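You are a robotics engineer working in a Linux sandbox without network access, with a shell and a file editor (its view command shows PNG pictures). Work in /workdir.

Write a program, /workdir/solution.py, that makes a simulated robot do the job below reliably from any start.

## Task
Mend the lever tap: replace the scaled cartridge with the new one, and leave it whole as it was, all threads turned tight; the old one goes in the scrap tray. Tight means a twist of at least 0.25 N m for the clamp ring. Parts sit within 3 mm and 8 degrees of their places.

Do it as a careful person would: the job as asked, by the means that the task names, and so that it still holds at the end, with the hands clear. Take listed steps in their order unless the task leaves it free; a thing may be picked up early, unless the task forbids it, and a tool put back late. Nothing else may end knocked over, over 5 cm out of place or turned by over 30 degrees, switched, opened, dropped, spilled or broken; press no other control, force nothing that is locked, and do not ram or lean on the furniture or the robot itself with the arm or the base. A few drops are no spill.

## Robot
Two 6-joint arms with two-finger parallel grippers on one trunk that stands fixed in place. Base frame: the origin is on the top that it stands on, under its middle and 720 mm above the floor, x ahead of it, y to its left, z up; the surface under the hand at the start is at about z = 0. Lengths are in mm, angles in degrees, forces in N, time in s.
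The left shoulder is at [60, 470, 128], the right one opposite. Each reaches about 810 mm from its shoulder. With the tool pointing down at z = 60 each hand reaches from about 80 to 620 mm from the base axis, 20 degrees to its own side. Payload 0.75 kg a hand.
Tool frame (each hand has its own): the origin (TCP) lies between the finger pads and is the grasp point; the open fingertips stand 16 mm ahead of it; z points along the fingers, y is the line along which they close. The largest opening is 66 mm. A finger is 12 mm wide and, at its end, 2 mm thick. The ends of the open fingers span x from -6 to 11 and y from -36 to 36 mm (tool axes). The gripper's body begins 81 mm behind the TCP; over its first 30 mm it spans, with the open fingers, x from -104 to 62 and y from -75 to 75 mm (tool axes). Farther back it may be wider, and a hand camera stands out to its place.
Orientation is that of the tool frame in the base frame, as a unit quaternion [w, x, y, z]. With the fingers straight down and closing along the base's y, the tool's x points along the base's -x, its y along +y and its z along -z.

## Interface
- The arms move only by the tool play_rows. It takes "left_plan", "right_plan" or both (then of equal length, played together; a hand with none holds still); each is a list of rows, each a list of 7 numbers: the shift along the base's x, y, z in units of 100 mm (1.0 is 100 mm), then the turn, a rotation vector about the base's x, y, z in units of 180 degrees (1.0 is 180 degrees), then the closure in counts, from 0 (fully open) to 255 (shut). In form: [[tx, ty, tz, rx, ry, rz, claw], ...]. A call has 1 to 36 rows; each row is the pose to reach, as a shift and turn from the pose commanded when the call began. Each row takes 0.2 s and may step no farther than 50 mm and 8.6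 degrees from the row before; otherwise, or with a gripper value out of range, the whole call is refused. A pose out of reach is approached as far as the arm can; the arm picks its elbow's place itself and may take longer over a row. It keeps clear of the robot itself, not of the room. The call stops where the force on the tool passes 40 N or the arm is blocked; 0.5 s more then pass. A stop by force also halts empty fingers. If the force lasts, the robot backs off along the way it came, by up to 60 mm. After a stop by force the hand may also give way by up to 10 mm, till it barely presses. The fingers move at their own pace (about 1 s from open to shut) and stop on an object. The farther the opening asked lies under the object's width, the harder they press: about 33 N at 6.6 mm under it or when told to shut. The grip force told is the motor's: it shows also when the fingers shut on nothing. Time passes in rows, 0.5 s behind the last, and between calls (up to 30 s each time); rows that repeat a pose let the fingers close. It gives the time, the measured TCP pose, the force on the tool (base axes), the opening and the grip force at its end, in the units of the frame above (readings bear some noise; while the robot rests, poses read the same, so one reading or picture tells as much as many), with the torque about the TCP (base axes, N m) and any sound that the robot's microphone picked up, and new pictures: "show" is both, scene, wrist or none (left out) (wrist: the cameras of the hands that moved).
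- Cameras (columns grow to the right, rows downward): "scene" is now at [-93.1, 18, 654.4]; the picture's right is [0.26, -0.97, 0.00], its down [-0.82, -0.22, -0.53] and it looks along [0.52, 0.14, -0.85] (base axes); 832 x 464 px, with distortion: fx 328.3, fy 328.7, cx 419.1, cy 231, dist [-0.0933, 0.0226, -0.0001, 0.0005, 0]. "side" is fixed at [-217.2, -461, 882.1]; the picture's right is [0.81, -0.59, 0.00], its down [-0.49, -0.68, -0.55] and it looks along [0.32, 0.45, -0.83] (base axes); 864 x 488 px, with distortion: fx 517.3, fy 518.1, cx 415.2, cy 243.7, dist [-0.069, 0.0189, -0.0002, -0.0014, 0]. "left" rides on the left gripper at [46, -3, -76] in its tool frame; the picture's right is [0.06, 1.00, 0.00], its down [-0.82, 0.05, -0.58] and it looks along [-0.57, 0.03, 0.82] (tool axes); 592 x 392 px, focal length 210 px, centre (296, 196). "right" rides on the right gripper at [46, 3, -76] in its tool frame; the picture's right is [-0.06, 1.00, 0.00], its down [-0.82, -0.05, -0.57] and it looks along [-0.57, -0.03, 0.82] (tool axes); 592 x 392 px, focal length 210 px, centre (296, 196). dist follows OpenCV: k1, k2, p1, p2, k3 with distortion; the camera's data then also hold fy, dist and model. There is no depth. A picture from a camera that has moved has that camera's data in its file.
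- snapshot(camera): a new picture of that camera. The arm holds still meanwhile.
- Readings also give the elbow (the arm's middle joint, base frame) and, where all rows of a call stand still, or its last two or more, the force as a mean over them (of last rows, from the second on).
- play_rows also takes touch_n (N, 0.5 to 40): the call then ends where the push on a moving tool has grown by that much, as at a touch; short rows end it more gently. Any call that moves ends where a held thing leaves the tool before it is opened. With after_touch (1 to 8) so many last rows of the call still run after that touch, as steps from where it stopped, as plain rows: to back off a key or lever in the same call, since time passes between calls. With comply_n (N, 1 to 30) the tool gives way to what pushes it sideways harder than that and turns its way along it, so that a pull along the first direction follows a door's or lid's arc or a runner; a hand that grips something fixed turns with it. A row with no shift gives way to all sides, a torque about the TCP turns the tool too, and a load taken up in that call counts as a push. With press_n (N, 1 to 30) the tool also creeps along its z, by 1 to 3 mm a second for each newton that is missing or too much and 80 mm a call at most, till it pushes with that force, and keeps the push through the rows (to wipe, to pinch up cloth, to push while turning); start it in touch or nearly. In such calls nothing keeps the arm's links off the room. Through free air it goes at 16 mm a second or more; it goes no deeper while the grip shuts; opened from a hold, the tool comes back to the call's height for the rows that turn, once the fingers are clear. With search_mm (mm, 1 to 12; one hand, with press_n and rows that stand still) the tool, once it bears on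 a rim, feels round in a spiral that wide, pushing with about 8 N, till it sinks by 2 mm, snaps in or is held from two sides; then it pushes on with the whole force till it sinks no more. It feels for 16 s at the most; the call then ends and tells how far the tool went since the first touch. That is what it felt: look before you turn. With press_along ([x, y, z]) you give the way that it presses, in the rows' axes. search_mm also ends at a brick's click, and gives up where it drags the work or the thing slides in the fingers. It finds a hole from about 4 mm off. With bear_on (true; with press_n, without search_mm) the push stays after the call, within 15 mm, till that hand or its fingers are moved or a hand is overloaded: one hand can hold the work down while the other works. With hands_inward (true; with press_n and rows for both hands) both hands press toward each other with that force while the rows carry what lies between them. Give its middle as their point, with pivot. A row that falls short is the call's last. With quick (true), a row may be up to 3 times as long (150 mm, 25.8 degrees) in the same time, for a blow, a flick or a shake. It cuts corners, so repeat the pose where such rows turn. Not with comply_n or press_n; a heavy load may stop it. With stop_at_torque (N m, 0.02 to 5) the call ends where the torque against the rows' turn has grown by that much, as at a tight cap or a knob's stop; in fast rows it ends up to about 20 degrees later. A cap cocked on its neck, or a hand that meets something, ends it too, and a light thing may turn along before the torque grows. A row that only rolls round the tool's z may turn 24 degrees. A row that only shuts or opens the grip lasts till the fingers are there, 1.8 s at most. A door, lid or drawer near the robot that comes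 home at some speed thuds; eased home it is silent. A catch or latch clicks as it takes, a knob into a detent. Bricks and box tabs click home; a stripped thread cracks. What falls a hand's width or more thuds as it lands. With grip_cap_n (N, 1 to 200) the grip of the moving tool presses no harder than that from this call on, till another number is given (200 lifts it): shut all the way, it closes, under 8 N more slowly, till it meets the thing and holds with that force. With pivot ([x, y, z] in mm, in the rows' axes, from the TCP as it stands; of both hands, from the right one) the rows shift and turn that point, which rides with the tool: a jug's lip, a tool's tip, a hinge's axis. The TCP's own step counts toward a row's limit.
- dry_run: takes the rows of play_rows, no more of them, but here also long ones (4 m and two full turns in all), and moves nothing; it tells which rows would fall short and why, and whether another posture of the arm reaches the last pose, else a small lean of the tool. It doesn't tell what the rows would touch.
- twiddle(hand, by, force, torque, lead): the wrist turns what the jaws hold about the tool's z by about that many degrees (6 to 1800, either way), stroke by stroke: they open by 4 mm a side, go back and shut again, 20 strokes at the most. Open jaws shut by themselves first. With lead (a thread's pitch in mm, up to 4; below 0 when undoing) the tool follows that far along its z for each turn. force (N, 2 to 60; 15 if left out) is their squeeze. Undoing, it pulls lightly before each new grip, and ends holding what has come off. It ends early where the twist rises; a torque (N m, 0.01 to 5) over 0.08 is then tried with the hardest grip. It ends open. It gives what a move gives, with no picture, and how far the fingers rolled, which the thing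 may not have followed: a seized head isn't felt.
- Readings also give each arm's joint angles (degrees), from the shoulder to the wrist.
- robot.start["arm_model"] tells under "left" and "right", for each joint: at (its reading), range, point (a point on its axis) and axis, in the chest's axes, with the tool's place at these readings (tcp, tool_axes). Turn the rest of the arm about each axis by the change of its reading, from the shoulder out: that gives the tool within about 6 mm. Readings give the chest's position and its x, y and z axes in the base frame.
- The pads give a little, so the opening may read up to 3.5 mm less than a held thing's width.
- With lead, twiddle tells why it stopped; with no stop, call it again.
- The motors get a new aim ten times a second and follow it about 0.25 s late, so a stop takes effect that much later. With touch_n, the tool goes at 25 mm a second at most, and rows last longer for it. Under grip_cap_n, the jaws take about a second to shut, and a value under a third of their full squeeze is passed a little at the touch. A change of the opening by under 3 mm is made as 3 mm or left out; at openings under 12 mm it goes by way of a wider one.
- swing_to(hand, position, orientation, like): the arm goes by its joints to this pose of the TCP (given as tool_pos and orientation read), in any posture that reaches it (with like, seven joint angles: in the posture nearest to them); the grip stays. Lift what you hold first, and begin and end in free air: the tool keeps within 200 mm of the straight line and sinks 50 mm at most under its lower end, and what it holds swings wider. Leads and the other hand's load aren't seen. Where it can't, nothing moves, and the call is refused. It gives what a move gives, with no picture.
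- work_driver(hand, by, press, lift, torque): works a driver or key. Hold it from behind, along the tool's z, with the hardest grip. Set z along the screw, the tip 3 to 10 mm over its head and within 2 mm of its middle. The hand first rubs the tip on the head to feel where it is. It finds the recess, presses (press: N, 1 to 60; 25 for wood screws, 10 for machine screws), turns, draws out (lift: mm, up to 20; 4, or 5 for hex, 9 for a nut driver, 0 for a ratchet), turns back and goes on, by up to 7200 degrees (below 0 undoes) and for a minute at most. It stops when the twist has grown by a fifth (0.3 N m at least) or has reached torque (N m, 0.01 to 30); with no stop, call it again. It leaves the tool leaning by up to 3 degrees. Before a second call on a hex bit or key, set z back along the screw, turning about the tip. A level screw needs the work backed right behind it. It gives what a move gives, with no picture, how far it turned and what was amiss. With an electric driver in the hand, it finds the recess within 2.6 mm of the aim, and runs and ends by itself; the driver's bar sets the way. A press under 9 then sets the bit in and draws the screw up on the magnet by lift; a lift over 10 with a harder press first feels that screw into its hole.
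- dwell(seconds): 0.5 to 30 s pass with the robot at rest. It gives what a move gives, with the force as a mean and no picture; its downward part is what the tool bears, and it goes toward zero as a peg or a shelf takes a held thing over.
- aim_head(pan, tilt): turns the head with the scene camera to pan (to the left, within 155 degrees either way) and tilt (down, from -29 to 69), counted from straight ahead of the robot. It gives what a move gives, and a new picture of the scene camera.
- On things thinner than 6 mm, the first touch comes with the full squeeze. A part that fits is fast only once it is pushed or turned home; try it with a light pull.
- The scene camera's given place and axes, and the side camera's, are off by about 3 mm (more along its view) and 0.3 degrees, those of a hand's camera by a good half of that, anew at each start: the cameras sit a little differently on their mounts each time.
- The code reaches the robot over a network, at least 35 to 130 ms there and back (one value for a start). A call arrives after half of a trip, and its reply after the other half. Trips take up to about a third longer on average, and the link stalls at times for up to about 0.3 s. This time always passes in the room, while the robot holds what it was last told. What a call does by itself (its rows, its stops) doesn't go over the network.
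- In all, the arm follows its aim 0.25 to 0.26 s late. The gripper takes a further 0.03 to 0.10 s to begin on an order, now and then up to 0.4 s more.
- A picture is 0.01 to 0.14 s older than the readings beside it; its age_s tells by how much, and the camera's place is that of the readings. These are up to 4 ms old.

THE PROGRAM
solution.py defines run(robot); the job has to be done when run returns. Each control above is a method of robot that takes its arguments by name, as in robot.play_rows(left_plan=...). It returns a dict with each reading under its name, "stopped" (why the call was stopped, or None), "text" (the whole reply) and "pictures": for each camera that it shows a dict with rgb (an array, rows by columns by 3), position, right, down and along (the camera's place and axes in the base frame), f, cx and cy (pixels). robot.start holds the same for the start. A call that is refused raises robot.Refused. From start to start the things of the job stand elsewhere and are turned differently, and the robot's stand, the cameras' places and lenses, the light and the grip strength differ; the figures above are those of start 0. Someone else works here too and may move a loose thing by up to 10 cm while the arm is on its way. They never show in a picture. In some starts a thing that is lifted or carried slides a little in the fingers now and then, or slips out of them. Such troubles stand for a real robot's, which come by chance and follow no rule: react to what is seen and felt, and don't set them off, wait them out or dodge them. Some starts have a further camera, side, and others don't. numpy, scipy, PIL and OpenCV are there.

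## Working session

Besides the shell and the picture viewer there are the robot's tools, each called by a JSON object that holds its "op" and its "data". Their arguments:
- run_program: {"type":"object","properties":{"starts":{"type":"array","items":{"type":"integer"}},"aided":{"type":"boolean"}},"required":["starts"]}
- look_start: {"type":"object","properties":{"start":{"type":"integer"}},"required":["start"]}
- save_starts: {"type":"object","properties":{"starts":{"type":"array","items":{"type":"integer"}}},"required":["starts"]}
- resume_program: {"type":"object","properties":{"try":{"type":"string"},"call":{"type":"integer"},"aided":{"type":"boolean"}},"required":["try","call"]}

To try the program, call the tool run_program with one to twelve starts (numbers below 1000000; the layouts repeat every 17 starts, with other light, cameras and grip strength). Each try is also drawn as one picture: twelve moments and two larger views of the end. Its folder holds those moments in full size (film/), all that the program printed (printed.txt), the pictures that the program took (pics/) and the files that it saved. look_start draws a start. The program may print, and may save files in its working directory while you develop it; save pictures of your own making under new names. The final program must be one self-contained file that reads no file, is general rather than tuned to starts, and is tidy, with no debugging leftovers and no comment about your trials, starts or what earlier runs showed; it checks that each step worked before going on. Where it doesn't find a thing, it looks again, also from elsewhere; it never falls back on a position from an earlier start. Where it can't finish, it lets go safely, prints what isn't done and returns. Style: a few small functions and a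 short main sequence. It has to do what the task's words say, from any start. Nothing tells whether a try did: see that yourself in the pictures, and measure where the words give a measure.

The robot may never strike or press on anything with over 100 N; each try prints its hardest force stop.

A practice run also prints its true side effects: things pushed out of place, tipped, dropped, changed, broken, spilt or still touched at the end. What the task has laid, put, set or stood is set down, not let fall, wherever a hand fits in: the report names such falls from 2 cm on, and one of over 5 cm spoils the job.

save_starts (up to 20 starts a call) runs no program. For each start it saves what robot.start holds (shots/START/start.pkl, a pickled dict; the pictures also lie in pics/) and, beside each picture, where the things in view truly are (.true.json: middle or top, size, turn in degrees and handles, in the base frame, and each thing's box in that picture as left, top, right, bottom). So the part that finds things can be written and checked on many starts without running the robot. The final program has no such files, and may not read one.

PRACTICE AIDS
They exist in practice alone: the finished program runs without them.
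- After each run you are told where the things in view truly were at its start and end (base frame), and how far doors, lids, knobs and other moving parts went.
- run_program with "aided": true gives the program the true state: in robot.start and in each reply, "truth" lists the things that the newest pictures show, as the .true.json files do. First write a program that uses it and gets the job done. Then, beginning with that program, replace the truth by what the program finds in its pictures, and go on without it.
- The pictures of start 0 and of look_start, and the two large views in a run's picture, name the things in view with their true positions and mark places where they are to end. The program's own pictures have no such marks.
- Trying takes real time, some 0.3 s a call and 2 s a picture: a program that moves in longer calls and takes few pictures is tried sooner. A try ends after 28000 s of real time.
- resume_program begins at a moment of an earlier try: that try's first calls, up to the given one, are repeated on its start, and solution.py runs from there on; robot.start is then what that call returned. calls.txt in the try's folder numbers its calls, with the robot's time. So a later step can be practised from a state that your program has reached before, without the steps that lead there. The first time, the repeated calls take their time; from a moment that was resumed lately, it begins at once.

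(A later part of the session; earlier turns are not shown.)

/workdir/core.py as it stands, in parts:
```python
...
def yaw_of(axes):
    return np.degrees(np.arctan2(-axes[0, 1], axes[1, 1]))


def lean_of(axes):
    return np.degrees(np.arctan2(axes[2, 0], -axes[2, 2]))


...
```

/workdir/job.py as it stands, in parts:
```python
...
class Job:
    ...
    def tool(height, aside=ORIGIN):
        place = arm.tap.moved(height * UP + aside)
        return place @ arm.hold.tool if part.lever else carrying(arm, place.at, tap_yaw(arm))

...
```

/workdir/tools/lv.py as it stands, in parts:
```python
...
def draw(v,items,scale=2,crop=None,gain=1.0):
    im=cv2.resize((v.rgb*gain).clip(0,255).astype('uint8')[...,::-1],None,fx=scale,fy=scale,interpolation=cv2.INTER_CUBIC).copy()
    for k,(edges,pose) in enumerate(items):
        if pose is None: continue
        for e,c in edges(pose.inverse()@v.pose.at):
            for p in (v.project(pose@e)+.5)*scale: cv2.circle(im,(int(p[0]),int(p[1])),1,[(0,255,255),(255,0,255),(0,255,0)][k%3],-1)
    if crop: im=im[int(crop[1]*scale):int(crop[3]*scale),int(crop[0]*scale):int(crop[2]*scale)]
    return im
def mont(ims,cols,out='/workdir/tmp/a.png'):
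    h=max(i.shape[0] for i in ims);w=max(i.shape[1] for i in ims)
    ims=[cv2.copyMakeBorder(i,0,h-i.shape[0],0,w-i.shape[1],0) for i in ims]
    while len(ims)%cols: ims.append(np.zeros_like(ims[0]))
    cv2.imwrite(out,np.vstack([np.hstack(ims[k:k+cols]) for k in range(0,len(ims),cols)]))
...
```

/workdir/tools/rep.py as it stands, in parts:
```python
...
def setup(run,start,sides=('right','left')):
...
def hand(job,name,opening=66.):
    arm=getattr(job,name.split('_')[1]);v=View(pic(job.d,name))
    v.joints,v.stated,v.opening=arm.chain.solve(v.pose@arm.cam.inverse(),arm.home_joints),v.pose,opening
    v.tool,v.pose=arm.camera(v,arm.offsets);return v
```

{"op": "run_program", "data": {"starts": [91,92,93,94,95,96,97,98,99,100,101,102], "aided": false}}

```text
start 91: the program ran to its end; ended at 617 s after 382 calls; force stops 0; side effects: none; picture: runs/041_start91/film.png
truly, at the start (base frame, mm): new cartridge middle [34.0, -182.0, 37.0], turned -104.0 degrees; dome cover middle [173.0, -20.0, 113.0], turned -90.0 degrees; tap handle middle [173.0, -57.0, 139.0], turned -90.0 degrees; tap scrap top [188.0, 240.0, 4.0], turned -90.0 degrees; lever tap leaflet middle [417.0, -98.0, 133.0], turned -96.0 degrees; scrap tray middle [188.0, 240.0, 14.0], turned -90.0 degrees
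truly, at the end (base frame, mm): new cartridge middle [173.0, -20.0, 104.0], turned -103.0 degrees; clamp ring middle [173.0, -20.0, 106.0], turned -179.0 degrees; dome cover middle [173.0, -20.0, 113.0], turned -89.0 degrees; tap handle middle [172.0, -57.0, 139.0], turned -92.0 degrees; scaled cartridge middle [188.0, 238.0, 41.0], turned -90.0 degrees; tap scrap top [188.0, 240.0, 4.0], turned -90.0 degrees; scrap tray middle [188.0, 240.0, 14.0], turned -90.0 degrees; lever tap leaflet middle [417.0, -98.0, 133.0], turned -96.0 degrees
The tap is mended.

start 92: the program ran to its end; ended at 690 s after 408 calls; force stops 0; side effects: none; picture: runs/041_start92/film.png
truly, at the start (base frame, mm): new cartridge middle [158.0, -242.0, 37.0], turned -106.0 degrees; dome cover middle [173.0, -20.0, 113.0], turned -90.0 degrees; tap handle middle [173.0, -57.0, 139.0], turned -90.0 degrees; tap scrap top [188.0, 240.0, 4.0], turned -90.0 degrees; lever tap leaflet middle [464.0, -152.0, 133.0], turned -88.0 degrees; scrap tray middle [188.0, 240.0, 14.0], turned -90.0 degrees
truly, at the end (base frame, mm): new cartridge middle [173.0, -20.0, 104.0], turned -82.0 degrees; clamp ring middle [173.0, -20.0, 106.0], turned 50.0 degrees; dome cover middle [173.0, -20.0, 113.0], turned -83.0 degrees; tap handle middle [173.0, -57.0, 139.0], turned -90.0 degrees; scaled cartridge middle [185.0, 241.0, 41.0], turned -86.0 degrees; tap scrap top [188.0, 240.0, 4.0], turned -90.0 degrees; scrap tray middle [188.0, 240.0, 14.0], turned -90.0 degrees; lever tap leaflet middle [464.0, -152.0, 133.0], turned -88.0 degrees
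The tap is mended.

start 93: the program ran to its end; ended at 741 s after 452 calls; force stops 0; side effects: none; picture: runs/041_start93/film.png
truly, at the start (base frame, mm): new cartridge middle [71.0, -221.0, 37.0], turned -34.0 degrees; dome cover middle [123.0, 30.0, 113.0], turned -90.0 degrees; tap handle middle [123.0, -7.0, 139.0], turned -90.0 degrees; tap scrap top [138.0, 290.0, 4.0], turned -90.0 degrees; lever tap leaflet middle [405.0, 55.0, 133.0], turned -92.0 degrees; scrap tray middle [138.0, 290.0, 14.0], turned -90.0 degrees
truly, at the end (base frame, mm): new cartridge middle [123.0, 30.0, 104.0], turned -28.0 degrees; clamp ring middle [123.0, 30.0, 106.0], turned 62.0 degrees; dome cover middle [123.0, 30.0, 113.0], turned -84.0 degrees; tap handle middle [122.0, -7.0, 139.0], turned -91.0 degrees; scaled cartridge middle [135.0, 289.0, 41.0], turned -86.0 degrees; tap scrap top [138.0, 290.0, 4.0], turned -90.0 degrees; scrap tray middle [138.0, 290.0, 14.0], turned -90.0 degrees; lever tap leaflet middle [405.0, 55.0, 133.0], turned -92.0 degrees
The tap is mended.

start 94: the program ran to its end; ended at 783 s after 466 calls; force stops 0; side effects: none; picture: runs/041_start94/film.png
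truly, at the start (base frame, mm): new cartridge middle [38.0, -253.0, 37.0], turned 86.0 degrees; dome cover middle [123.0, 30.0, 113.0], turned -90.0 degrees; tap handle middle [123.0, -7.0, 139.0], turned -90.0 degrees; tap scrap top [138.0, 290.0, 4.0], turned -90.0 degrees; lever tap leaflet middle [414.0, 100.0, 133.0], turned -107.0 degrees; scrap tray middle [138.0, 290.0, 14.0], turned -90.0 degrees
truly, at the end (base frame, mm): new cartridge middle [123.0, 30.0, 104.0], turned 88.0 degrees; clamp ring middle [123.0, 30.0, 106.0], turned 61.0 degrees; dome cover middle [123.0, 30.0, 113.0], turned -91.0 degrees; tap handle middle [122.0, -7.0, 139.0], turned -91.0 degrees; scaled cartridge middle [138.0, 291.0, 41.0], turned -87.0 degrees; tap scrap top [138.0, 290.0, 4.0], turned -90.0 degrees; scrap tray middle [138.0, 290.0, 14.0], turned -90.0 degrees; lever tap leaflet middle [414.0, 100.0, 133.0], turned -107.0 degrees
The tap is mended.

start 95: the program ran to its end; ended at 607 s after 349 calls; force stops 0; side effects: none; picture: runs/041_start95/film.png
truly, at the start (base frame, mm): new cartridge middle [141.0, -245.0, 37.0], turned -66.0 degrees; dome cover middle [173.0, -70.0, 113.0], turned -90.0 degrees; tap handle middle [173.0, -107.0, 139.0], turned -90.0 degrees; tap scrap top [188.0, 190.0, 4.0], turned -90.0 degrees; lever tap leaflet middle [432.0, -174.0, 133.0], turned -102.0 degrees; scrap tray middle [188.0, 190.0, 14.0], turned -90.0 degrees
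truly, at the end (base frame, mm): new cartridge middle [173.0, -70.0, 104.0], turned 26.0 degrees; dome cover middle [173.0, -70.0, 113.0], turned -90.0 degrees; tap handle middle [172.0, -107.0, 139.0], turned -91.0 degrees; scaled cartridge middle [188.0, 188.0, 41.0], turned -88.0 degrees; tap scrap top [188.0, 190.0, 4.0], turned -90.0 degrees; scrap tray middle [188.0, 190.0, 14.0], turned -90.0 degrees; lever tap leaflet middle [432.0, -174.0, 133.0], turned -102.0 degrees
The tap is mended.

start 96: the program ran to its end; ended at 671 s after 410 calls; force stops 0; side effects: none; picture: runs/041_start96/film.png
truly, at the start (base frame, mm): new cartridge middle [220.0, -221.0, 37.0], turned 77.0 degrees; dome cover middle [123.0, -20.0, 113.0], turned -90.0 degrees; tap handle middle [123.0, -57.0, 139.0], turned -90.0 degrees; tap scrap top [138.0, 240.0, 4.0], turned -90.0 degrees; lever tap leaflet middle [425.0, -29.0, 133.0], turned -77.0 degrees; scrap tray middle [138.0, 240.0, 14.0], turned -90.0 degrees
truly, at the end (base frame, mm): new cartridge middle [123.0, -20.0, 104.0], turned 83.0 degrees; clamp ring middle [123.0, -20.0, 106.0], turned 62.0 degrees; dome cover middle [123.0, -20.0, 113.0], turned -83.0 degrees; tap handle middle [124.0, -57.0, 139.0], turned -89.0 degrees; scaled cartridge middle [136.0, 241.0, 41.0], turned -85.0 degrees; tap scrap top [138.0, 240.0, 4.0], turned -90.0 degrees; scrap tray middle [138.0, 240.0, 14.0], turned -90.0 degrees
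The tap is mended.

start 97: the program ran to its end; ended at 764 s after 428 calls; force stops 0; side effects: none; picture: runs/041_start97/film.png
truly, at the start (base frame, mm): new cartridge middle [62.0, -56.0, 37.0], turned 88.0 degrees; dome cover middle [173.0, 30.0, 113.0], turned -90.0 degrees; tap handle middle [173.0, -7.0, 139.0], turned -90.0 degrees; tap scrap top [188.0, 290.0, 4.0], turned -90.0 degrees; lever tap leaflet middle [443.0, -62.0, 133.0], turned -107.0 degrees; scrap tray middle [188.0, 290.0, 14.0], turned -90.0 degrees
truly, at the end (base frame, mm): new cartridge middle [173.0, 30.0, 104.0], turned -172.0 degrees; clamp ring middle [173.0, 30.0, 106.0], turned 61.0 degrees; dome cover middle [173.0, 30.0, 113.0], turned -91.0 degrees; tap handle middle [172.0, -7.0, 139.0], turned -91.0 degrees; scaled cartridge middle [187.0, 289.0, 41.0], turned -87.0 degrees; tap scrap top [188.0, 290.0, 4.0], turned -90.0 degrees; scrap tray middle [188.0, 290.0, 14.0], turned -90.0 degrees; lever tap leaflet middle [443.0, -62.0, 133.0], turned -107.0 degrees
The tap is mended.

start 98: the program ran to its end; ended at 745 s after 407 calls; force stops 0; side effects: none; picture: runs/041_start98/film.png
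truly, at the start (base frame, mm): new cartridge middle [47.0, -322.0, 37.0], turned 55.0 degrees; dome cover middle [123.0, 30.0, 113.0], turned -90.0 degrees; tap handle middle [123.0, -7.0, 139.0], turned -90.0 degrees; tap scrap top [138.0, 290.0, 4.0], turned -90.0 degrees; lever tap leaflet middle [417.0, -19.0, 133.0], turned -84.0 degrees; scrap tray middle [138.0, 290.0, 14.0], turned -90.0 degrees
truly, at the end (base frame, mm): new cartridge middle [123.0, 30.0, 104.0], turned 43.0 degrees; clamp ring middle [123.0, 30.0, 106.0], turned 61.0 degrees; dome cover middle [123.0, 30.0, 113.0], turned -89.0 degrees; tap handle middle [122.0, -7.0, 139.0], turned -91.0 degrees; scaled cartridge middle [136.0, 292.0, 41.0], turned -83.0 degrees; tap scrap top [138.0, 290.0, 4.0], turned -90.0 degrees; scrap tray middle [138.0, 290.0, 14.0], turned -90.0 degrees
The tap is mended.

start 99: the program ran to its end; ended at 804 s after 455 calls; force stops 0; side effects: none; picture: runs/041_start99/film.png
truly, at the start (base frame, mm): new cartridge middle [110.0, -265.0, 37.0], turned 172.0 degrees; dome cover middle [173.0, -20.0, 113.0], turned -90.0 degrees; tap handle middle [173.0, -57.0, 139.0], turned -90.0 degrees; tap scrap top [188.0, 240.0, 4.0], turned -90.0 degrees; lever tap leaflet middle [479.0, 18.0, 133.0], turned -75.0 degrees; scrap tray middle [188.0, 240.0, 14.0], turned -90.0 degrees
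truly, at the end (base frame, mm): new cartridge middle [173.0, -20.0, 104.0], turned 160.0 degrees; dome cover middle [173.0, -20.0, 113.0], turned -93.0 degrees; tap handle middle [172.0, -57.0, 139.0], turned -91.0 degrees; scaled cartridge middle [189.0, 240.0, 41.0], turned -88.0 degrees; tap scrap top [188.0, 240.0, 4.0], turned -90.0 degrees; scrap tray middle [188.0, 240.0, 14.0], turned -90.0 degrees
The tap is mended.

start 100: the program ran to its end; ended at 585 s after 328 calls; force stops 0; side effects: none; picture: runs/041_start100/film.png
truly, at the start (base frame, mm): new cartridge middle [212.0, -251.0, 37.0], turned -8.0 degrees; dome cover middle [173.0, -20.0, 113.0], turned -90.0 degrees; tap handle middle [173.0, -57.0, 139.0], turned -90.0 degrees; tap scrap top [188.0, 240.0, 4.0], turned -90.0 degrees; lever tap leaflet middle [454.0, -74.0, 133.0], turned -74.0 degrees; scrap tray middle [188.0, 240.0, 14.0], turned -90.0 degrees
truly, at the end (base frame, mm): new cartridge middle [173.0, -20.0, 104.0], turned -7.0 degrees; clamp ring middle [211.0, -447.0, 10.0], turned 57.0 degrees; dome cover middle [62.0, -239.0, 10.0], turned -86.0 degrees; tap handle middle [324.0, -268.0, 16.0], turned -92.0 degrees; scaled cartridge middle [189.0, 238.0, 41.0], turned -89.0 degrees; tap scrap top [188.0, 240.0, 4.0], turned -90.0 degrees; scrap tray middle [188.0, 240.0, 14.0], turned -90.0 degrees; lever tap leaflet middle [454.0, -74.0, 133.0], turned -74.0 degrees
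Stopped: the fingers missed the clamp ring. Not done: screw the clamp ring tight, press the dome cover on, press the handle on.

start 101: the program ran to its end; ended at 584 s after 365 calls; force stops 0; side effects: none; picture: runs/041_start101/film.png
truly, at the start (base frame, mm): new cartridge middle [152.0, -268.0, 37.0], turned -152.0 degrees; dome cover middle [123.0, -70.0, 113.0], turned -90.0 degrees; tap handle middle [123.0, -107.0, 139.0], turned -90.0 degrees; tap scrap top [138.0, 190.0, 4.0], turned -90.0 degrees; lever tap leaflet middle [390.0, -139.0, 133.0], turned -102.0 degrees
truly, at the end (base frame, mm): new cartridge middle [123.0, -70.0, 104.0], turned 149.0 degrees; clamp ring middle [123.0, -70.0, 106.0], turned 60.0 degrees; dome cover middle [123.0, -70.0, 113.0], turned -90.0 degrees; tap handle middle [122.0, -107.0, 139.0], turned -91.0 degrees; scaled cartridge middle [135.0, 192.0, 41.0], turned -87.0 degrees; tap scrap top [138.0, 190.0, 4.0], turned -90.0 degrees; scrap tray middle [138.0, 190.0, 14.0], turned -90.0 degrees; lever tap leaflet middle [390.0, -139.0, 133.0], turned -102.0 degrees
The tap is mended.

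start 102: the program ran to its end; ended at 665 s after 398 calls; force stops 0; side effects: none; picture: runs/041_start102/film.png
truly, at the start (base frame, mm): new cartridge middle [101.0, -281.0, 37.0], turned 159.0 degrees; dome cover middle [123.0, -20.0, 113.0], turned -90.0 degrees; tap handle middle [123.0, -57.0, 139.0], turned -90.0 degrees; tap scrap top [138.0, 240.0, 4.0], turned -90.0 degrees; lever tap leaflet middle [383.0, 50.0, 133.0], turned -79.0 degrees; scrap tray middle [138.0, 240.0, 14.0], turned -90.0 degrees
truly, at the end (base frame, mm): new cartridge middle [123.0, -20.0, 104.0], turned 155.0 degrees; clamp ring middle [123.0, -20.0, 106.0], turned -114.0 degrees; dome cover middle [123.0, -20.0, 113.0], turned -86.0 degrees; tap handle middle [123.0, -57.0, 139.0], turned -90.0 degrees; scaled cartridge middle [136.0, 238.0, 41.0], turned -78.0 degrees; tap scrap top [138.0, 240.0, 4.0], turned -90.0 degrees; scrap tray middle [138.0, 240.0, 14.0], turned -90.0 degrees; lever tap leaflet middle [383.0, 50.0, 133.0], turned -79.0 degrees
The tap is mended.
```

View /workdir/runs/041_start100/film.png

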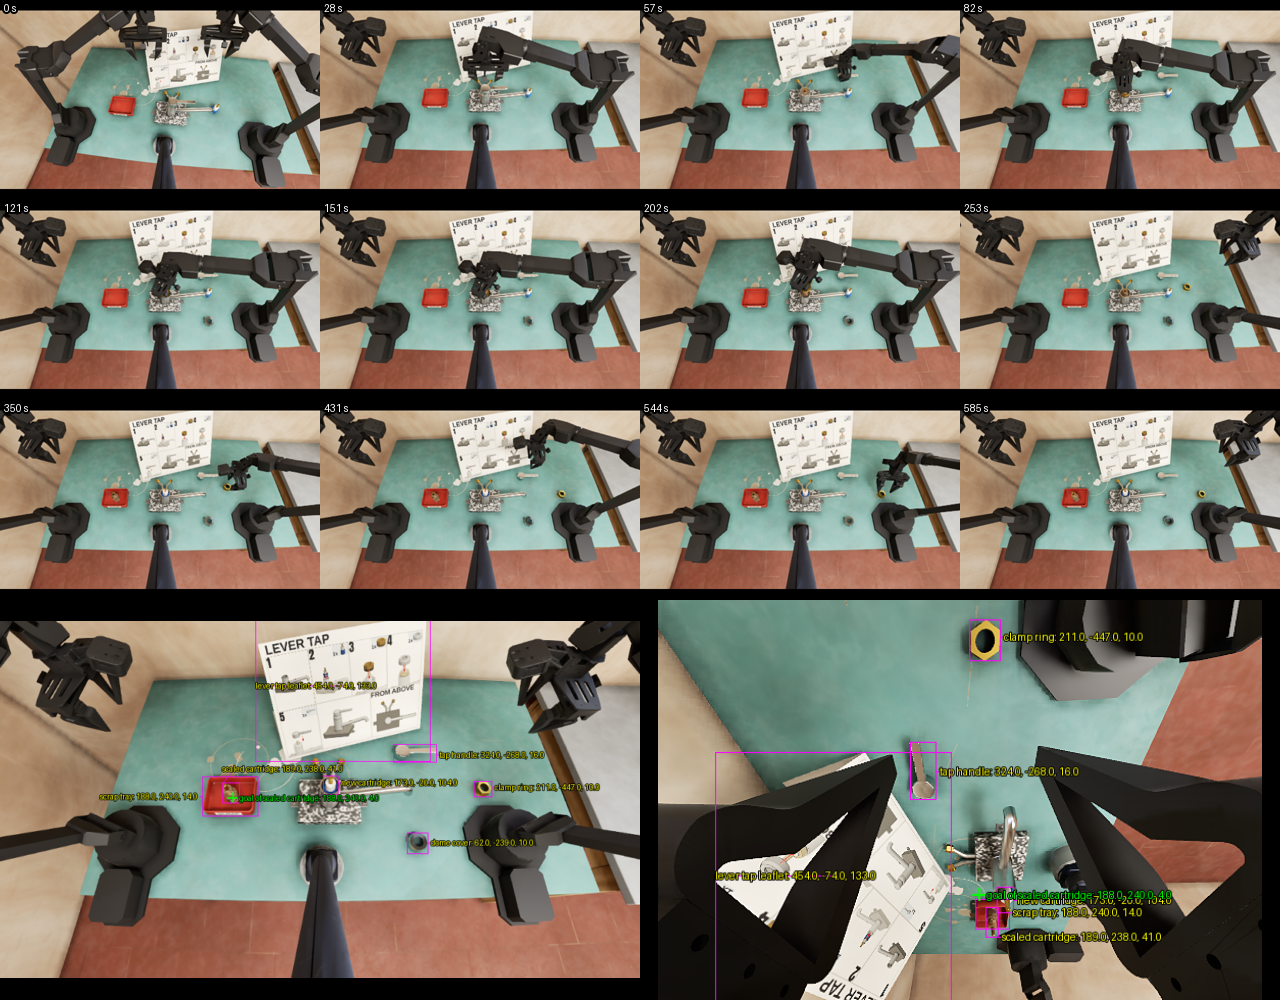

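```bash
cd /workdir; ls runs/041_start100 runs/041_start100/pics | head -120; cat tools/rep.py; tail -90 runs/041_start100/calls.txt | cut -c1-220
```

```text
runs/041_start100:
calls.txt
film
film.png
pics
printed.txt
solution.py

runs/041_start100/pics:
000_left.json
000_left.png
000_right.json
000_right.png
000_scene.json
000_scene.png
000_side.json
000_side.png
005_scene.json
005_scene.png
008_right.json
008_right.png
010_right.json
010_right.png
012_right.json
012_right.png
015_right.json
015_right.png
018_right.json
018_right.png
027_scene.json
027_scene.png
036_right.json
036_right.png
040_right.json
040_right.png
050_scene.json
050_scene.png
059_right.json
059_right.png
064_right.json
064_right.png
135_scene.json
135_scene.png
143_right.json
143_right.png
146_left.json
146_left.png
149_left.json
149_left.png
151_left.json
151_left.png
153_left.json
153_left.png
156_left.json
156_left.png
173_left.json
173_left.png
182_left.json
182_left.png
188_left.json
188_left.png
194_right.json
194_right.png
198_right.json
198_right.png
206_right.json
206_right.png
238_right.json
238_right.png
243_right.json
243_right.png
247_right.json
247_right.png
259_scene.json
259_scene.png
263_right.json
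263_right.png
265_right.json
265_right.png
269_right.json
269_right.png
273_right.json
273_right.png
275_right.json
275_right.png
280_right.json
280_right.png
284_right.json
284_right.png
289_right.json
289_right.png
291_right.json
291_right.png
297_right.json
297_right.png
300_right.json
300_right.png
305_right.json
305_right.png
307_right.json
307_right.png
311_right.json
311_right.png
313_right.json
313_right.png
317_right.json
317_right.png
319_right.json
319_right.png
322_scene.json
322_scene.png
326_right.json
326_right.png
328_right.json
328_right.png
334_right.json
334_right.png
346_right.json
346_right.png
351_right.json
# offline replay of a final-build run from its pictures
from lv import *
import solution as S, json, glob
S.keep=lambda *a:None
def quiet(): S.note=lambda *a:None
S.note=lambda *a:print('   ',*map(S._f,a))
def pic(d,name):
    p=json.load(open(f'{d}/pics/{name}.json'));p['rgb']=cv2.imread(f'{d}/pics/{name}.png')[...,::-1];return p
def setup(run,start,sides=('right','left')):
    d=f'/workdir/runs/{run}_start{start}';s0=pickle.load(open(f'/workdir/shots/{start}/start.pkl','rb'))
    class R:
        start=s0
        class Refused(Exception): pass
        def dry_run(self,**k): return {'text':''}
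    job=Job(R());job.d=d
    names=sorted((f.split('/')[-1][:-4] for f in glob.glob(d+'/pics/*.png')),key=lambda n:int(n.split('_')[0]))
    names=[n for n in names if not n.startswith('000')];job.names=names
    view=View(pic(d,[n for n in names if 'scene' in n][0]))
    _,tap=search([view],tap_edges,np.array([200.,0,0]),175,turned_within(30,6));find_tray(job,view);find_leaflet(job,view)
    job.left.tap=job.right.tap=tap.level(0);job.overview,job.bare=view,bare_table(view)
    for arm in (job.left,job.right):
        arm.cam=arm.pose().inverse()@View(s0['pictures'][arm.side]).pose
    for side in sides:
        arm=getattr(job,side);views=[hand(job,n) for n in names if side in n][:4] if 0 else [hand(job,n) for n in [n for n in names if side in n][:4]]
        fit_mount(arm,views);fit_joints(arm,views,[(arc(19.4,147.5,-60,240),ANY)] if side=='right' else rim_edges(None))
    return job
def hand(job,name,opening=66.):
    arm=getattr(job,name.split('_')[1]);v=View(pic(job.d,name))
    v.joints,v.stated,v.opening=arm.chain.solve(v.pose@arm.cam.inverse(),arm.home_joints),v.pose,opening
    v.tool,v.pose=arm.camera(v,arm.offsets);return v
239 399.7 s dry_run
240 399.9 s dry_run
241 404.3 s play_rows
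242 405.5 s play_rows
243 405.6 s snapshot
244 408.8 s play_rows
245 409.8 s play_rows
246 409.8 s snapshot
247 418.7 s dry_run
248 418.8 s dry_run
249 423.2 s play_rows
250 424.2 s play_rows
251 424.2 s snapshot
252 427.4 s play_rows
253 427.5 s snapshot
254 431.0 s dry_run
255 431.1 s dry_run
256 436.7 s play_rows
257 437.7 s play_rows
258 437.7 s snapshot
259 440.9 s play_rows
260 441.9 s play_rows
261 441.9 s snapshot
262 449.8 s dry_run
263 449.9 s dry_run
264 455.5 s play_rows
265 455.5 s snapshot
266 458.8 s play_rows
267 458.8 s snapshot
268 462.7 s dry_run
269 462.8 s dry_run
270 466.0 s play_rows
271 466.1 s snapshot
272 469.3 s play_rows
273 469.4 s snapshot
274 472.5 s dry_run
275 472.6 s dry_run
276 475.6 s play_rows
277 475.6 s snapshot
278 478.5 s play_rows
279 478.5 s snapshot
280 489.2 s play_rows
281 489.2 s snapshot
282 497.6 s dry_run
283 497.8 s dry_run
284 501.9 s play_rows
285 502.0 s snapshot
286 505.2 s play_rows
287 505.3 s snapshot
288 510.4 s dry_run
289 516.6 s play_rows
290 517.6 s play_rows
291 518.5 s play_rows
292 518.6 s snapshot
293 519.6 s play_rows
294 520.6 s play_rows
295 522.1 s play_rows
296 523.1 s play_rows
297 524.8 s play_rows
298 526.0 s play_rows
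299 531.4 s play_rows
300 535.4 s play_rows
301 535.6 s dry_run
302 535.8 s dry_run
303 541.4 s play_rows
304 541.4 s snapshot
305 541.7 s dry_run
306 543.5 s play_rows
307 544.5 s play_rows
308 544.5 s snapshot
309 545.5 s play_rows
310 547.1 s play_rows
311 548.6 s play_rows
312 549.8 s play_rows
313 555.2 s play_rows
314 560.4 s play_rows
315 560.6 s dry_run
316 560.7 s dry_run
317 566.1 s play_rows
318 566.2 s snapshot
319 566.4 s dry_run
320 568.2 s play_rows
321 569.2 s play_rows
322 569.2 s snapshot
323 570.3 s play_rows
324 572.0 s play_rows
325 573.4 s play_rows
326 574.6 s play_rows
327 580.0 s play_rows
328 585.0 s play_rows
```

```bash
cd /workdir; ls runs/041_start100/pics/*.png | sed 's/.*\///' | sort -n | tr '\n' ' '; echo; sed -n 195,240p runs/041_start100/calls.txt | tr '\n' ';'; cat tools/lv.py | head -40; cat tools/vs.py | head -40; cat devhooks.py
```

```text
000_left.png 000_right.png 000_scene.png 000_side.png 005_scene.png 008_right.png 010_right.png 012_right.png 015_right.png 018_right.png 027_scene.png 036_right.png 040_right.png 050_scene.png 059_right.png 064_right.png 135_scene.png 143_right.png 146_left.png 149_left.png 151_left.png 153_left.png 156_left.png 173_left.png 182_left.png 188_left.png 194_right.png 198_right.png 206_right.png 238_right.png 243_right.png 247_right.png 259_scene.png 263_right.png 265_right.png 269_right.png 273_right.png 275_right.png 280_right.png 284_right.png 289_right.png 291_right.png 297_right.png 300_right.png 305_right.png 307_right.png 311_right.png 313_right.png 317_right.png 319_right.png 322_scene.png 326_right.png 328_right.png 334_right.png 346_right.png 351_right.png 361_right.png 365_right.png 
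195 332.6 s play_rows;196 334.0 s play_rows;197 335.1 s play_rows;198 336.1 s play_rows;199 337.1 s play_rows;200 339.1 s play_rows;201 340.2 s play_rows;202 341.6 s play_rows;203 341.7 s snapshot;204 341.9 s dry_run;205 342.0 s dry_run;206 346.5 s play_rows;207 347.4 s play_rows;208 347.5 s snapshot;209 347.8 s dry_run;210 349.6 s play_rows;211 349.6 s snapshot;212 350.6 s play_rows;213 351.6 s play_rows;214 353.0 s play_rows;215 353.9 s play_rows;216 355.1 s play_rows;217 356.5 s play_rows;218 358.4 s play_rows;219 359.7 s play_rows;220 361.2 s play_rows;221 363.8 s play_rows;222 365.6 s play_rows;223 365.6 s snapshot;224 375.0 s dry_run;225 375.1 s dry_run;226 378.1 s play_rows;227 378.1 s snapshot;228 381.4 s play_rows;229 381.4 s snapshot;230 386.4 s dry_run;231 388.2 s play_rows;232 388.2 s snapshot;233 388.4 s dry_run;234 388.4 s dry_run;235 392.2 s play_rows;236 392.3 s snapshot;237 395.5 s play_rows;238 395.6 s snapshot;239 399.7 s dry_run;240 399.9 s dry_run;import sys,pickle;sys.path.insert(0,'/workdir')
from solution import *
def load(f):
    d=pickle.load(open(f,'rb'));v=View.__new__(View)
    v.rgb=d['rgb'].astype(np.float32);v.pose=Pose(*d['pose']);v.tool=Pose(*d['tool']);v.stated=Pose(*d['stated']);v.focal=d['focal'];v.centre=d['centre'];v.dist=np.zeros(5)
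    v.joints=d['joints'];v.opening=d['opening'];v.d=d
    sm=cv2.GaussianBlur(v.rgb,(0,0),0.7);v.slopes=[np.gradient(sm,axis=a) for a in (1,0)]
    v.tap=d['tap'] and Pose(*d['tap']);v.held=d['held'] and Pose(*d['held'][1:])
    return v
def draw(v,items,scale=2,crop=None,gain=1.0):
    im=cv2.resize((v.rgb*gain).clip(0,255).astype('uint8')[...,::-1],None,fx=scale,fy=scale,interpolation=cv2.INTER_CUBIC).copy()
    for k,(edges,pose) in enumerate(items):
        if pose is None: continue
        for e,c in edges(pose.inverse()@v.pose.at):
            for p in (v.project(pose@e)+.5)*scale: cv2.circle(im,(int(p[0]),int(p[1])),1,[(0,255,255),(255,0,255),(0,255,0)][k%3],-1)
    if crop: im=im[int(crop[1]*scale):int(crop[3]*scale),int(crop[0]*scale):int(crop[2]*scale)]
    return im
def mont(ims,cols,out='/workdir/tmp/a.png'):
    h=max(i.shape[0] for i in ims);w=max(i.shape[1] for i in ims)
    ims=[cv2.copyMakeBorder(i,0,h-i.shape[0],0,w-i.shape[1],0) for i in ims]
    while len(ims)%cols: ims.append(np.zeros_like(ims[0]))
    cv2.imwrite(out,np.vstack([np.hstack(ims[k:k+cols]) for k in range(0,len(ims),cols)]))
PAL=[(200,0,0),(0,150,0),(0,0,220),(0,160,200),(180,0,180),(160,160,0),(0,0,0),(120,120,255),(120,200,120),(255,140,100),(100,100,100),(0,80,130)]
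def scat(x,y,c=None,xl=None,yl=None,title='',S=300):
    x,y=np.array(x),np.array(y);xl=xl or tuple(np.percentile(x,[.3,99.7]));yl=yl or tuple(np.percentile(y,[.3,99.7]))
    im=np.full((S,S,3),255,'uint8');px=lambda a:int((a-xl[0])/(xl[1]-xl[0])*(S-1));py=lambda a:int((yl[1]-a)/(yl[1]-yl[0])*(S-1))
    cv2.line(im,(px(0),0),(px(0),S),(200,200,200));cv2.line(im,(0,py(0)),(S,py(0)),(200,200,200));cv2.rectangle(im,(0,0),(S-1,S-1),(0,0,0))
    for k in range(len(x)): cv2.circle(im,(px(x[k]),py(y[k])),1,PAL[int(c[k])%12] if c is not None else PAL[0],-1)
    cv2.putText(im,'%s x%.2f..%.2f y%.2f..%.2f'%(title,*xl,*yl),(3,12),0,.38,(0,0,0));return im
# usage: vs.py run_dir n1 n2 ... : montage of hand views
from lv import *
d='/workdir/runs/'+sys.argv[1];ims=[]
for n in sys.argv[2:]:
    v=load(d+'/v%03d.pkl'%int(n));im=draw(v,[],0.9);cv2.putText(im,'%s %s y%d l%d'%(n,v.tool.at.round(),yaw_of(v.tool.axes),lean_of(v.tool.axes)),(2,14),0,.5,(0,255,255));ims.append(im)
mont(ims,3)
import pickle as _pickle, builtins as _b, os as _os, copy as _copy
import numpy as _np
_np.set_printoptions(precision=1,suppress=True,linewidth=200)
_S=dict(n=0,pic=0,rig=None)
def _f(a):
    if isinstance(a,(float,_np.floating)): return '%.2f'%a
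    if isinstance(a,_np.ndarray): return '%.1f'%a if a.ndim==0 else '['+' '.join('%.1f'%q for q in a.ravel())+']'
    return str(a)
def note(*a):
    with open('log.txt','a') as f: print('#%d'%_S['n'],*map(_f,a),file=f)
def _extra(o):
    K=('time_s','left_','right_','left joints','right joints','chest','head pan','stops so')
    return ' | '.join(l.replace('the force on the tool changed by as much as was asked','touch').split('; the commanded')[0] for l in o['text'].split('\n') if not l.startswith(K) and l.strip())[:260]
def trace(arm,steps,options):
    with open('moves.pkl','ab') as f: _pickle.dump(dict(n=_S['n'],side=arm.side,steps=_np.array(steps),options=options,claw=arm.claw,q=arm.read_joints(),w=_np.r_[arm.read('ft_force'),arm.read('torque')],extra=_extra(arm.rig.reply),slack=arm.slack,offsets=arm.offsets,part=arm.part and arm.part.name),f)
    e=_extra(arm.rig.reply);p=arm.pose()
    with open('trace.txt','a') as f: print(_S['n'],arm.side[0],_f(p.at),_f(_np.degrees(p.axes[:2,2])),_f(arm.yaw(p.axes)),'F',_f(arm.read('ft_force')),'Tz %.2f'%arm.read('torque')[2],'o',arm.read('opening'),arm.read('grasp_force'),e,file=f)
    if e and 'touch' not in e and 'torque grew' not in e: note('  >>',_f(p.at),e)
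def keep(arm,view):
    v=_copy.copy(view);v.rgb=view.rgb.astype('uint8');v.slopes=None
    d=dict(rgb=v.rgb,pose=(v.pose.at,v.pose.axes),tool=(v.tool.at,v.tool.axes),stated=(v.stated.at,v.stated.axes),joints=v.joints,opening=v.opening,focal=v.focal,centre=v.centre,offsets=arm.offsets,mount=arm.mount,truth=_S.get('truth'),side=arm.side,tap=arm.tap and (arm.tap.at,arm.tap.axes),held=arm.part and (arm.part.name,arm.held.at,arm.held.axes))
    _pickle.dump(d,open('v%03d.pkl'%_S['n'],'wb'))
def mark(job,name):
    if not isinstance(job.rig.robot,_Count): job.rig.robot=_Count(job.rig.robot)
    note('==',name)
class _Count:
    def __init__(s,r): s.r=r;s.Refused=r.Refused;s.start=r.start
    def __getattr__(s,name):
        f=getattr(s.r,name)
        def g(**kw):
            o=f(**kw);_S['n']+=1;_S['truth']=o.get('truth');return o
        return g
```

{"op": "save_starts", "data": {"starts": [100]}}

```text
shots/100: start.pkl, pics/000_scene.true.json, pics/000_right.true.json, pics/000_left.true.json, pics/000_side.true.json
```

```bash
cd /workdir/tools; cat > t100.py <<'E'
from rep import *
job=setup('041',100,('right',));arm=job.right
print('offsets',arm.offsets,'mount',arm.mount,'tap',arm.tap.at)
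ims=[]
for n in '238 243 247 263 265 269 328 334 346 351 361 365'.split():
    v=hand(job,n+'_right');im=draw(v,[],0.75);cv2.putText(im,'%s %s y%d l%d'%(n,v.tool.at.round(),yaw_of(v.tool.axes),lean_of(v.tool.axes)),(2,14),0,.5,(0,255,255));ims.append(im)
mont(ims,3)
E
python3 t100.py
```

```text
offsets [ 0.42181753  1.2940376  -0.30818343 -3.85000513  1.12301275  1.89257793] mount [-0.73468578 -2.77768499 -1.07735565] tap [173.82030408 -19.87310199   0.        ]
```

View /workdir/tmp/a.png

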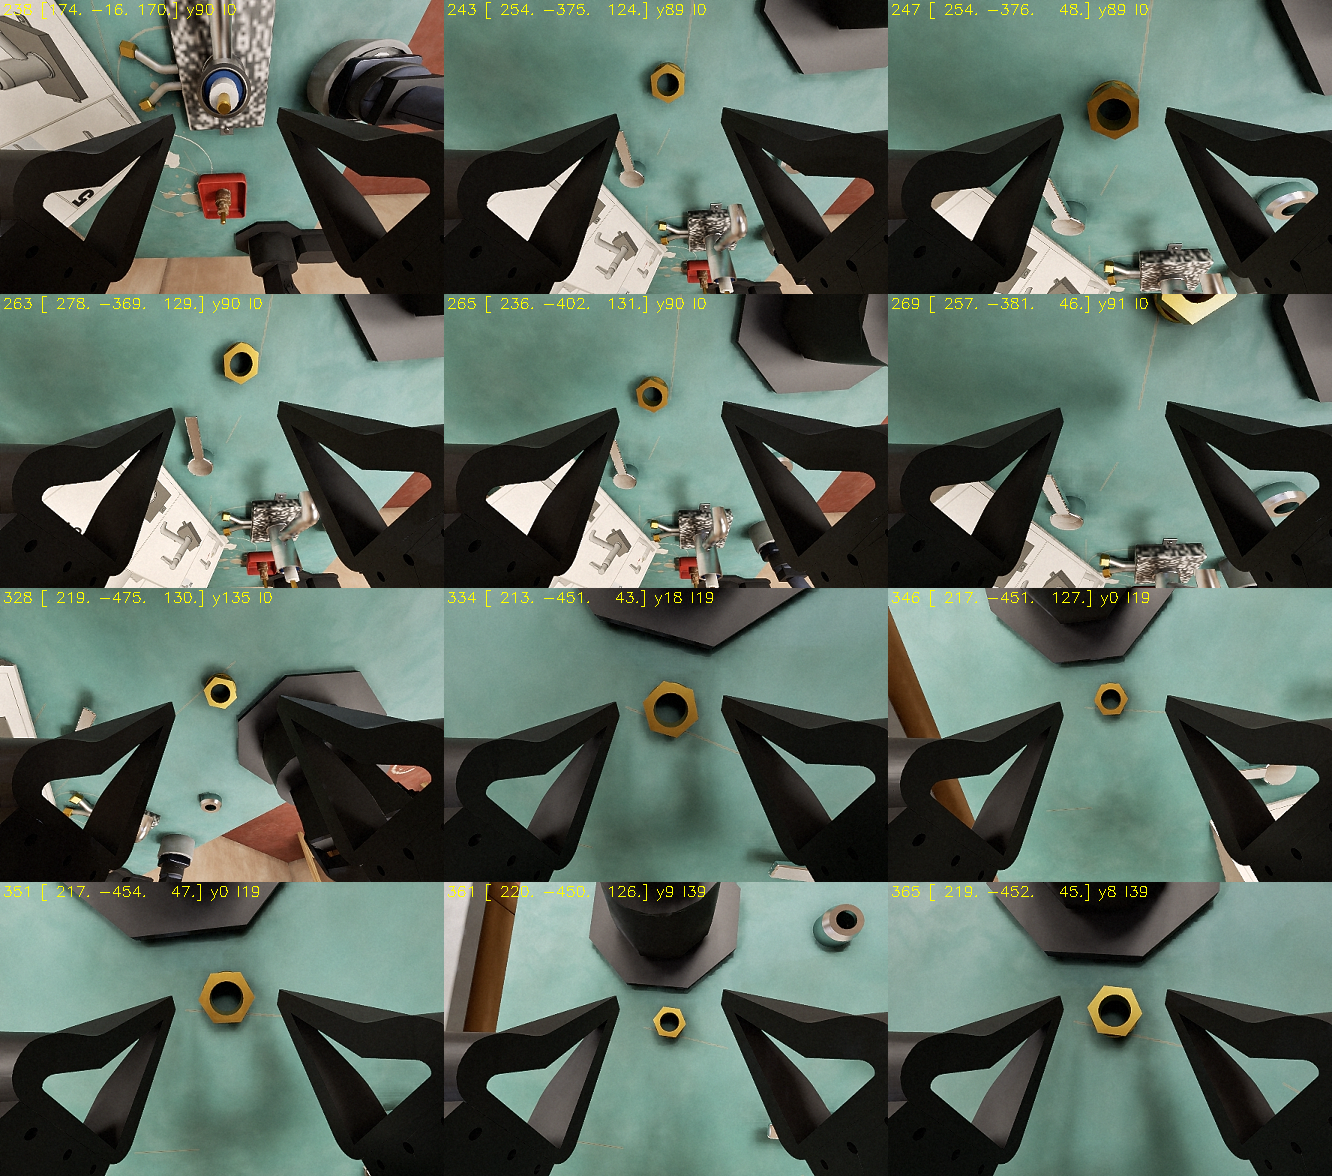

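```bash
cd /workdir; ls tools; cat tools/cfg.py tools/exp_slip.py; cat > solution.py <<'E'
def run(robot):
    print(robot.start["text"])
E
```

```text
ba.py
ba2.py
ba3.py
cfg.py
dims.py
dims2.py
ed.py
exp_drop.py
exp_slip.py
exp_tumble.py
feat.py
fing.py
fr.py
gen.py
geo.py
lag.py
lay.py
lg.sh
lint.py
lv.py
mont.py
plot.py
prof.py
q.py
rep.py
sinks.py
smoke.py
sumry.py
t100.py
t73.py
t73b.py
t80.py
t80b.py
t80c.py
t_cal.py
t_cov.py
t_h.py
t_hm.py
t_leaf.py
t_new.py
t_plan.py
t_reach.py
t_route.py
t_scene.py
t_st.py
t_st2.py
t_two.py
times.py
vm.py
vs.py
SALT=1; WHO=['handle','old cartridge','new cartridge']
# harness: open the claw at a random row of some carrying travels, like a natural slip
_sight = sight
def sight(job, arm, views, part, around):
    t = [q for q in _S['truth'] or [] if q['name'].endswith(part.name) or part.name == 'old cartridge' and q['name'].startswith('scaled')]
    seen = _sight(job, arm, views, part, around)
    if t: note('   truth', t[0]['centre'], 'tilt', t[0].get('tilt'), 'seen' if seen else 'NOT SEEN')
    return seen
_travel = travel
_X = dict(rng=None, left={})
def travel(arm, goal, within=2.0):
    if _X['rng'] is None:
        _X['rng'] = np.random.default_rng(int(abs(sum(arm.rig.robot.start['right_tool_pos']) * 1000)) + SALT)
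        r = _X['rng']
        _X['left'] = {n: int(r.integers(1, 3)) for n in WHO}
        _X['left'].update({n: 1 for n in WHO if 'cartridge' in n})
    part = arm.part
    if part and part.name in _X['left']:
        _X['left'][part.name] -= 1
        if _X['left'][part.name] == 0:
            path, start = [], arm.pose()
            for g in route(arm, goal):
                step = start.to(g)
                count = int(max(np.linalg.norm(step[:3]) / 30, np.linalg.norm(step[3:]) / 7)) + 1
                path += [start.moved(step * k / count) for k in range(1, count + 1)]
                start = g
            k = int(_X['rng'].integers(2, max(3, min(len(path) - 2, 12))))
            steps, arm.slack = arm.steps(path[:k + 3])
            plan = arm.plan(steps, 255)
            for row in plan[arm.side + '_plan'][k:]: row[6] = claw_for(arm.hold.width + 8)
            arm.rig.call('play_rows', **plan)
            note('DROP', part.name, 'row', k, 'of', len(path), path[k].at)
            arm.play(np.zeros((3, 6)))
    _travel(arm, goal, within)
```

{"op": "resume_program", "data": {"try": "041_start100", "call": 297}}

```text
start 100: the program ran to its end; ended at 525 s after 0 calls; force stops 0; side effects: tap nut is still touched; picture: runs/043_start100/film.png
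truly, at the start (base frame, mm): new cartridge middle [212.0, -251.0, 37.0], turned -8.0 degrees; dome cover middle [173.0, -20.0, 113.0], turned -90.0 degrees; tap handle middle [173.0, -57.0, 139.0], turned -90.0 degrees; tap scrap top [188.0, 240.0, 4.0], turned -90.0 degrees; lever tap leaflet middle [454.0, -74.0, 133.0], turned -74.0 degrees; scrap tray middle [188.0, 240.0, 14.0], turned -90.0 degrees
truly, at the end (base frame, mm): new cartridge middle [173.0, -20.0, 104.0], turned -7.0 degrees; clamp ring middle [211.0, -446.0, 10.0], turned 58.0 degrees; dome cover middle [62.0, -239.0, 10.0], turned -86.0 degrees; tap handle middle [324.0, -268.0, 16.0], turned -92.0 degrees; scaled cartridge middle [189.0, 238.0, 41.0], turned -89.0 degrees; tap scrap top [188.0, 240.0, 4.0], turned -90.0 degrees; scrap tray middle [188.0, 240.0, 14.0], turned -90.0 degrees; lever tap leaflet middle [454.0, -74.0, 133.0], turned -74.0 degrees
time_s: 524.8
left_tool_pos: [241.1, 402.3, 283.9]
left_orientation: [0.0, 0.749, 0.662, 0.003]
left_ft_force: [0.1, 0.7, 0.0]
left_mean force: [0.08, 0.07, -0.19]
left_torque: [0.0, 0.0, 0.02]
left_opening: 65.6
left_grasp_force: 0.1
left_joint angles: [20.9, -30.2, 0.0, 107.4, -0.4, 102.7, -76.4]
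left_elbow: [-32.9, 504.9, 417.1]
right_tool_pos: [217.5, -438.2, 16.3]
right_orientation: [-0.156, -0.156, 0.975, 0.001]
right_ft_force: [-0.2, -1.7, 6.2]
right_mean force: [0.6, -0.83, 5.22]
right_torque: [0.09, 0.02, -0.1]
right_opening: 39.0
right_grasp_force: 33.2
right_joint angles: [10.7, -6.4, 0.0, 145.5, 0.7, 59.0, -7.9]
right_elbow: [84.9, -464.8, 433.0]
right joints allow a turn about the tool's z of: [180.0, -160.0]
chest position: [-0.1, -0.0, 128.0]
chest axes: [[1.0, 0.0, 0.0], [0.0, 1.0, -0.0001], [0.0, 0.0001, 1.0]]
head pan, tilt: [0.0, 66.1]
```

```bash
cd /workdir; cp old/solution_v4f_final.py solution.py; cat tools/exp_drop.py; cat tools/exp_tumble.py | head -40; cat tools/lg.sh; cat tools/ed.py
```

```text
def run(robot):
    job = Job(robot); mark(job, 'exp'); arm = job.right
    rng = np.random.default_rng(int(abs(sum(robot.start['right_tool_pos']) * 1000)))
    survey(job); calibrate(arm, [(arc(19.4, 147.5, -60, 240), ANY)], 195)
    def drop(job, arm):
        part = arm.part; goal = job.parking(arm); clean = rng.random() < 0.5
        if clean:
            travel(arm, goal.moved([0, 45, 0]).level(200), 6)
            steps, arm.slack = arm.steps([goal.moved([0, y, 0]).level(200) for y in (15, -15, -45, -45)])
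            plan = arm.plan(steps, arm.claw); arm.claw = 0.0
            for row in plan['right_plan'][1:]: row[6] = 0
            arm.part = None; job.rig.call('play_rows', **plan)
        else:
            lean = rng.uniform(45, 75)
            travel(arm, goal.level(200), 6)
            arm.move(Pose([*goal.at[:2], 200], upright(yaw_of(goal.axes), -lean)))
            arm.move(arm.pose().level(rng.uniform(100, 170)))
            arm.grip(66)
        arm.move(goal.level(200)); rest(arm)
        job.rig.robot.snapshot(camera='scene')
        t = [q for q in _S['truth'] or [] if q['name'].endswith(part.name)]
        note('DROP', part.name, 'clean' if clean else 'tumbled', goal.at, t and (t[0]['centre'], {k: v for k, v in t[0].items() if k not in ('name', 'centre', 'box')}))
        at = np.array(t[0]['centre'], float) if t else goal.at
        part.pose = Pose(at).level(0)
        for z, turned in ((170, 0), (125, -40)):
            station = Pose(off_trunk(at), upright(90 + turned)).level(z)
            if arm.reaches(station) and arm.can_follow(route(arm, station), 66):
                travel(arm, station, 4); arm.look(); note('LOOK', part.name)
    globals()['park'] = drop
    for step in (lambda: pull_off(job, job.handle), lambda: pull_off(job, job.dome), lambda: unscrew_ring(job),
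                 lambda: (pick_up(job, arm, job.new), drop(job, arm))):
        try: step()
        except Trouble as t: note('TROUBLE', t); back_off(job)
    rest(arm)
_sight = sight
def sight(job, arm, views, part, around):
    t = [q for q in _S['truth'] or [] if q['name'].endswith(part.name) or part.name == 'old cartridge' and q['name'].startswith('scaled')]
    seen = _sight(job, arm, views, part, around)
    if t: note('   truth', t[0]['centre'], 'tilt', t[0].get('tilt'), 'seen' if seen else 'NOT SEEN')
    return seen
def run(robot):
    job = Job(robot); mark(job, 'exp'); arm = job.right
    rng = np.random.default_rng(int(abs(sum(robot.start['right_tool_pos']) * 1000)))
    survey(job); calibrate(arm, [(arc(19.4, 147.5, -60, 240), ANY)], 195)
    real = globals()['park']
    def drop(job, arm):
        part = arm.part; goal = job.parking(arm, arm)[0][-1]
        lean = rng.uniform(45, 75)
        travel(arm, goal.level(200), 6)
        arm.move(Pose([*goal.at[:2], 200], upright(yaw_of(goal.axes), -lean)))
        arm.move(arm.pose().level(rng.uniform(100, 170)))
        arm.grip(66); arm.move(goal.level(200))
        note('DROP', part.name, goal.at)
        globals()['park'] = real
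    for part, step in ((job.handle, lambda: pull_off(job, job.handle)), (job.dome, lambda: pull_off(job, job.dome)),
                 (job.new, lambda: (job.new.upset or (pick_up(job, arm, job.new), park(job, arm)), stand_up(job, arm, job.new)))):
        globals()['park'] = drop
        note('RESULT', part.name, attempt(job, step))
    rest(arm)
#!/bin/bash
# usage: lg.sh run start : compact recovery log
grep -v -E "cal |survey|tray|leaflet|pull |grasp plan|sink|undo|screw |snug|press |entry|held |heard: (pop|snap)$" /workdir/runs/$1_start$2/log.txt | cut -c1-${3:-130}
def sub(f, a, b):
    s=open(f).read(); assert s.count(a)==1,(f,a,s.count(a)); open(f,'w').write(s.replace(a,b))
def between(f, a, b, new):
    s=open(f).read(); i=s.index(a); j=s.index(b,i); open(f,'w').write(s[:i]+new+s[j:])
```

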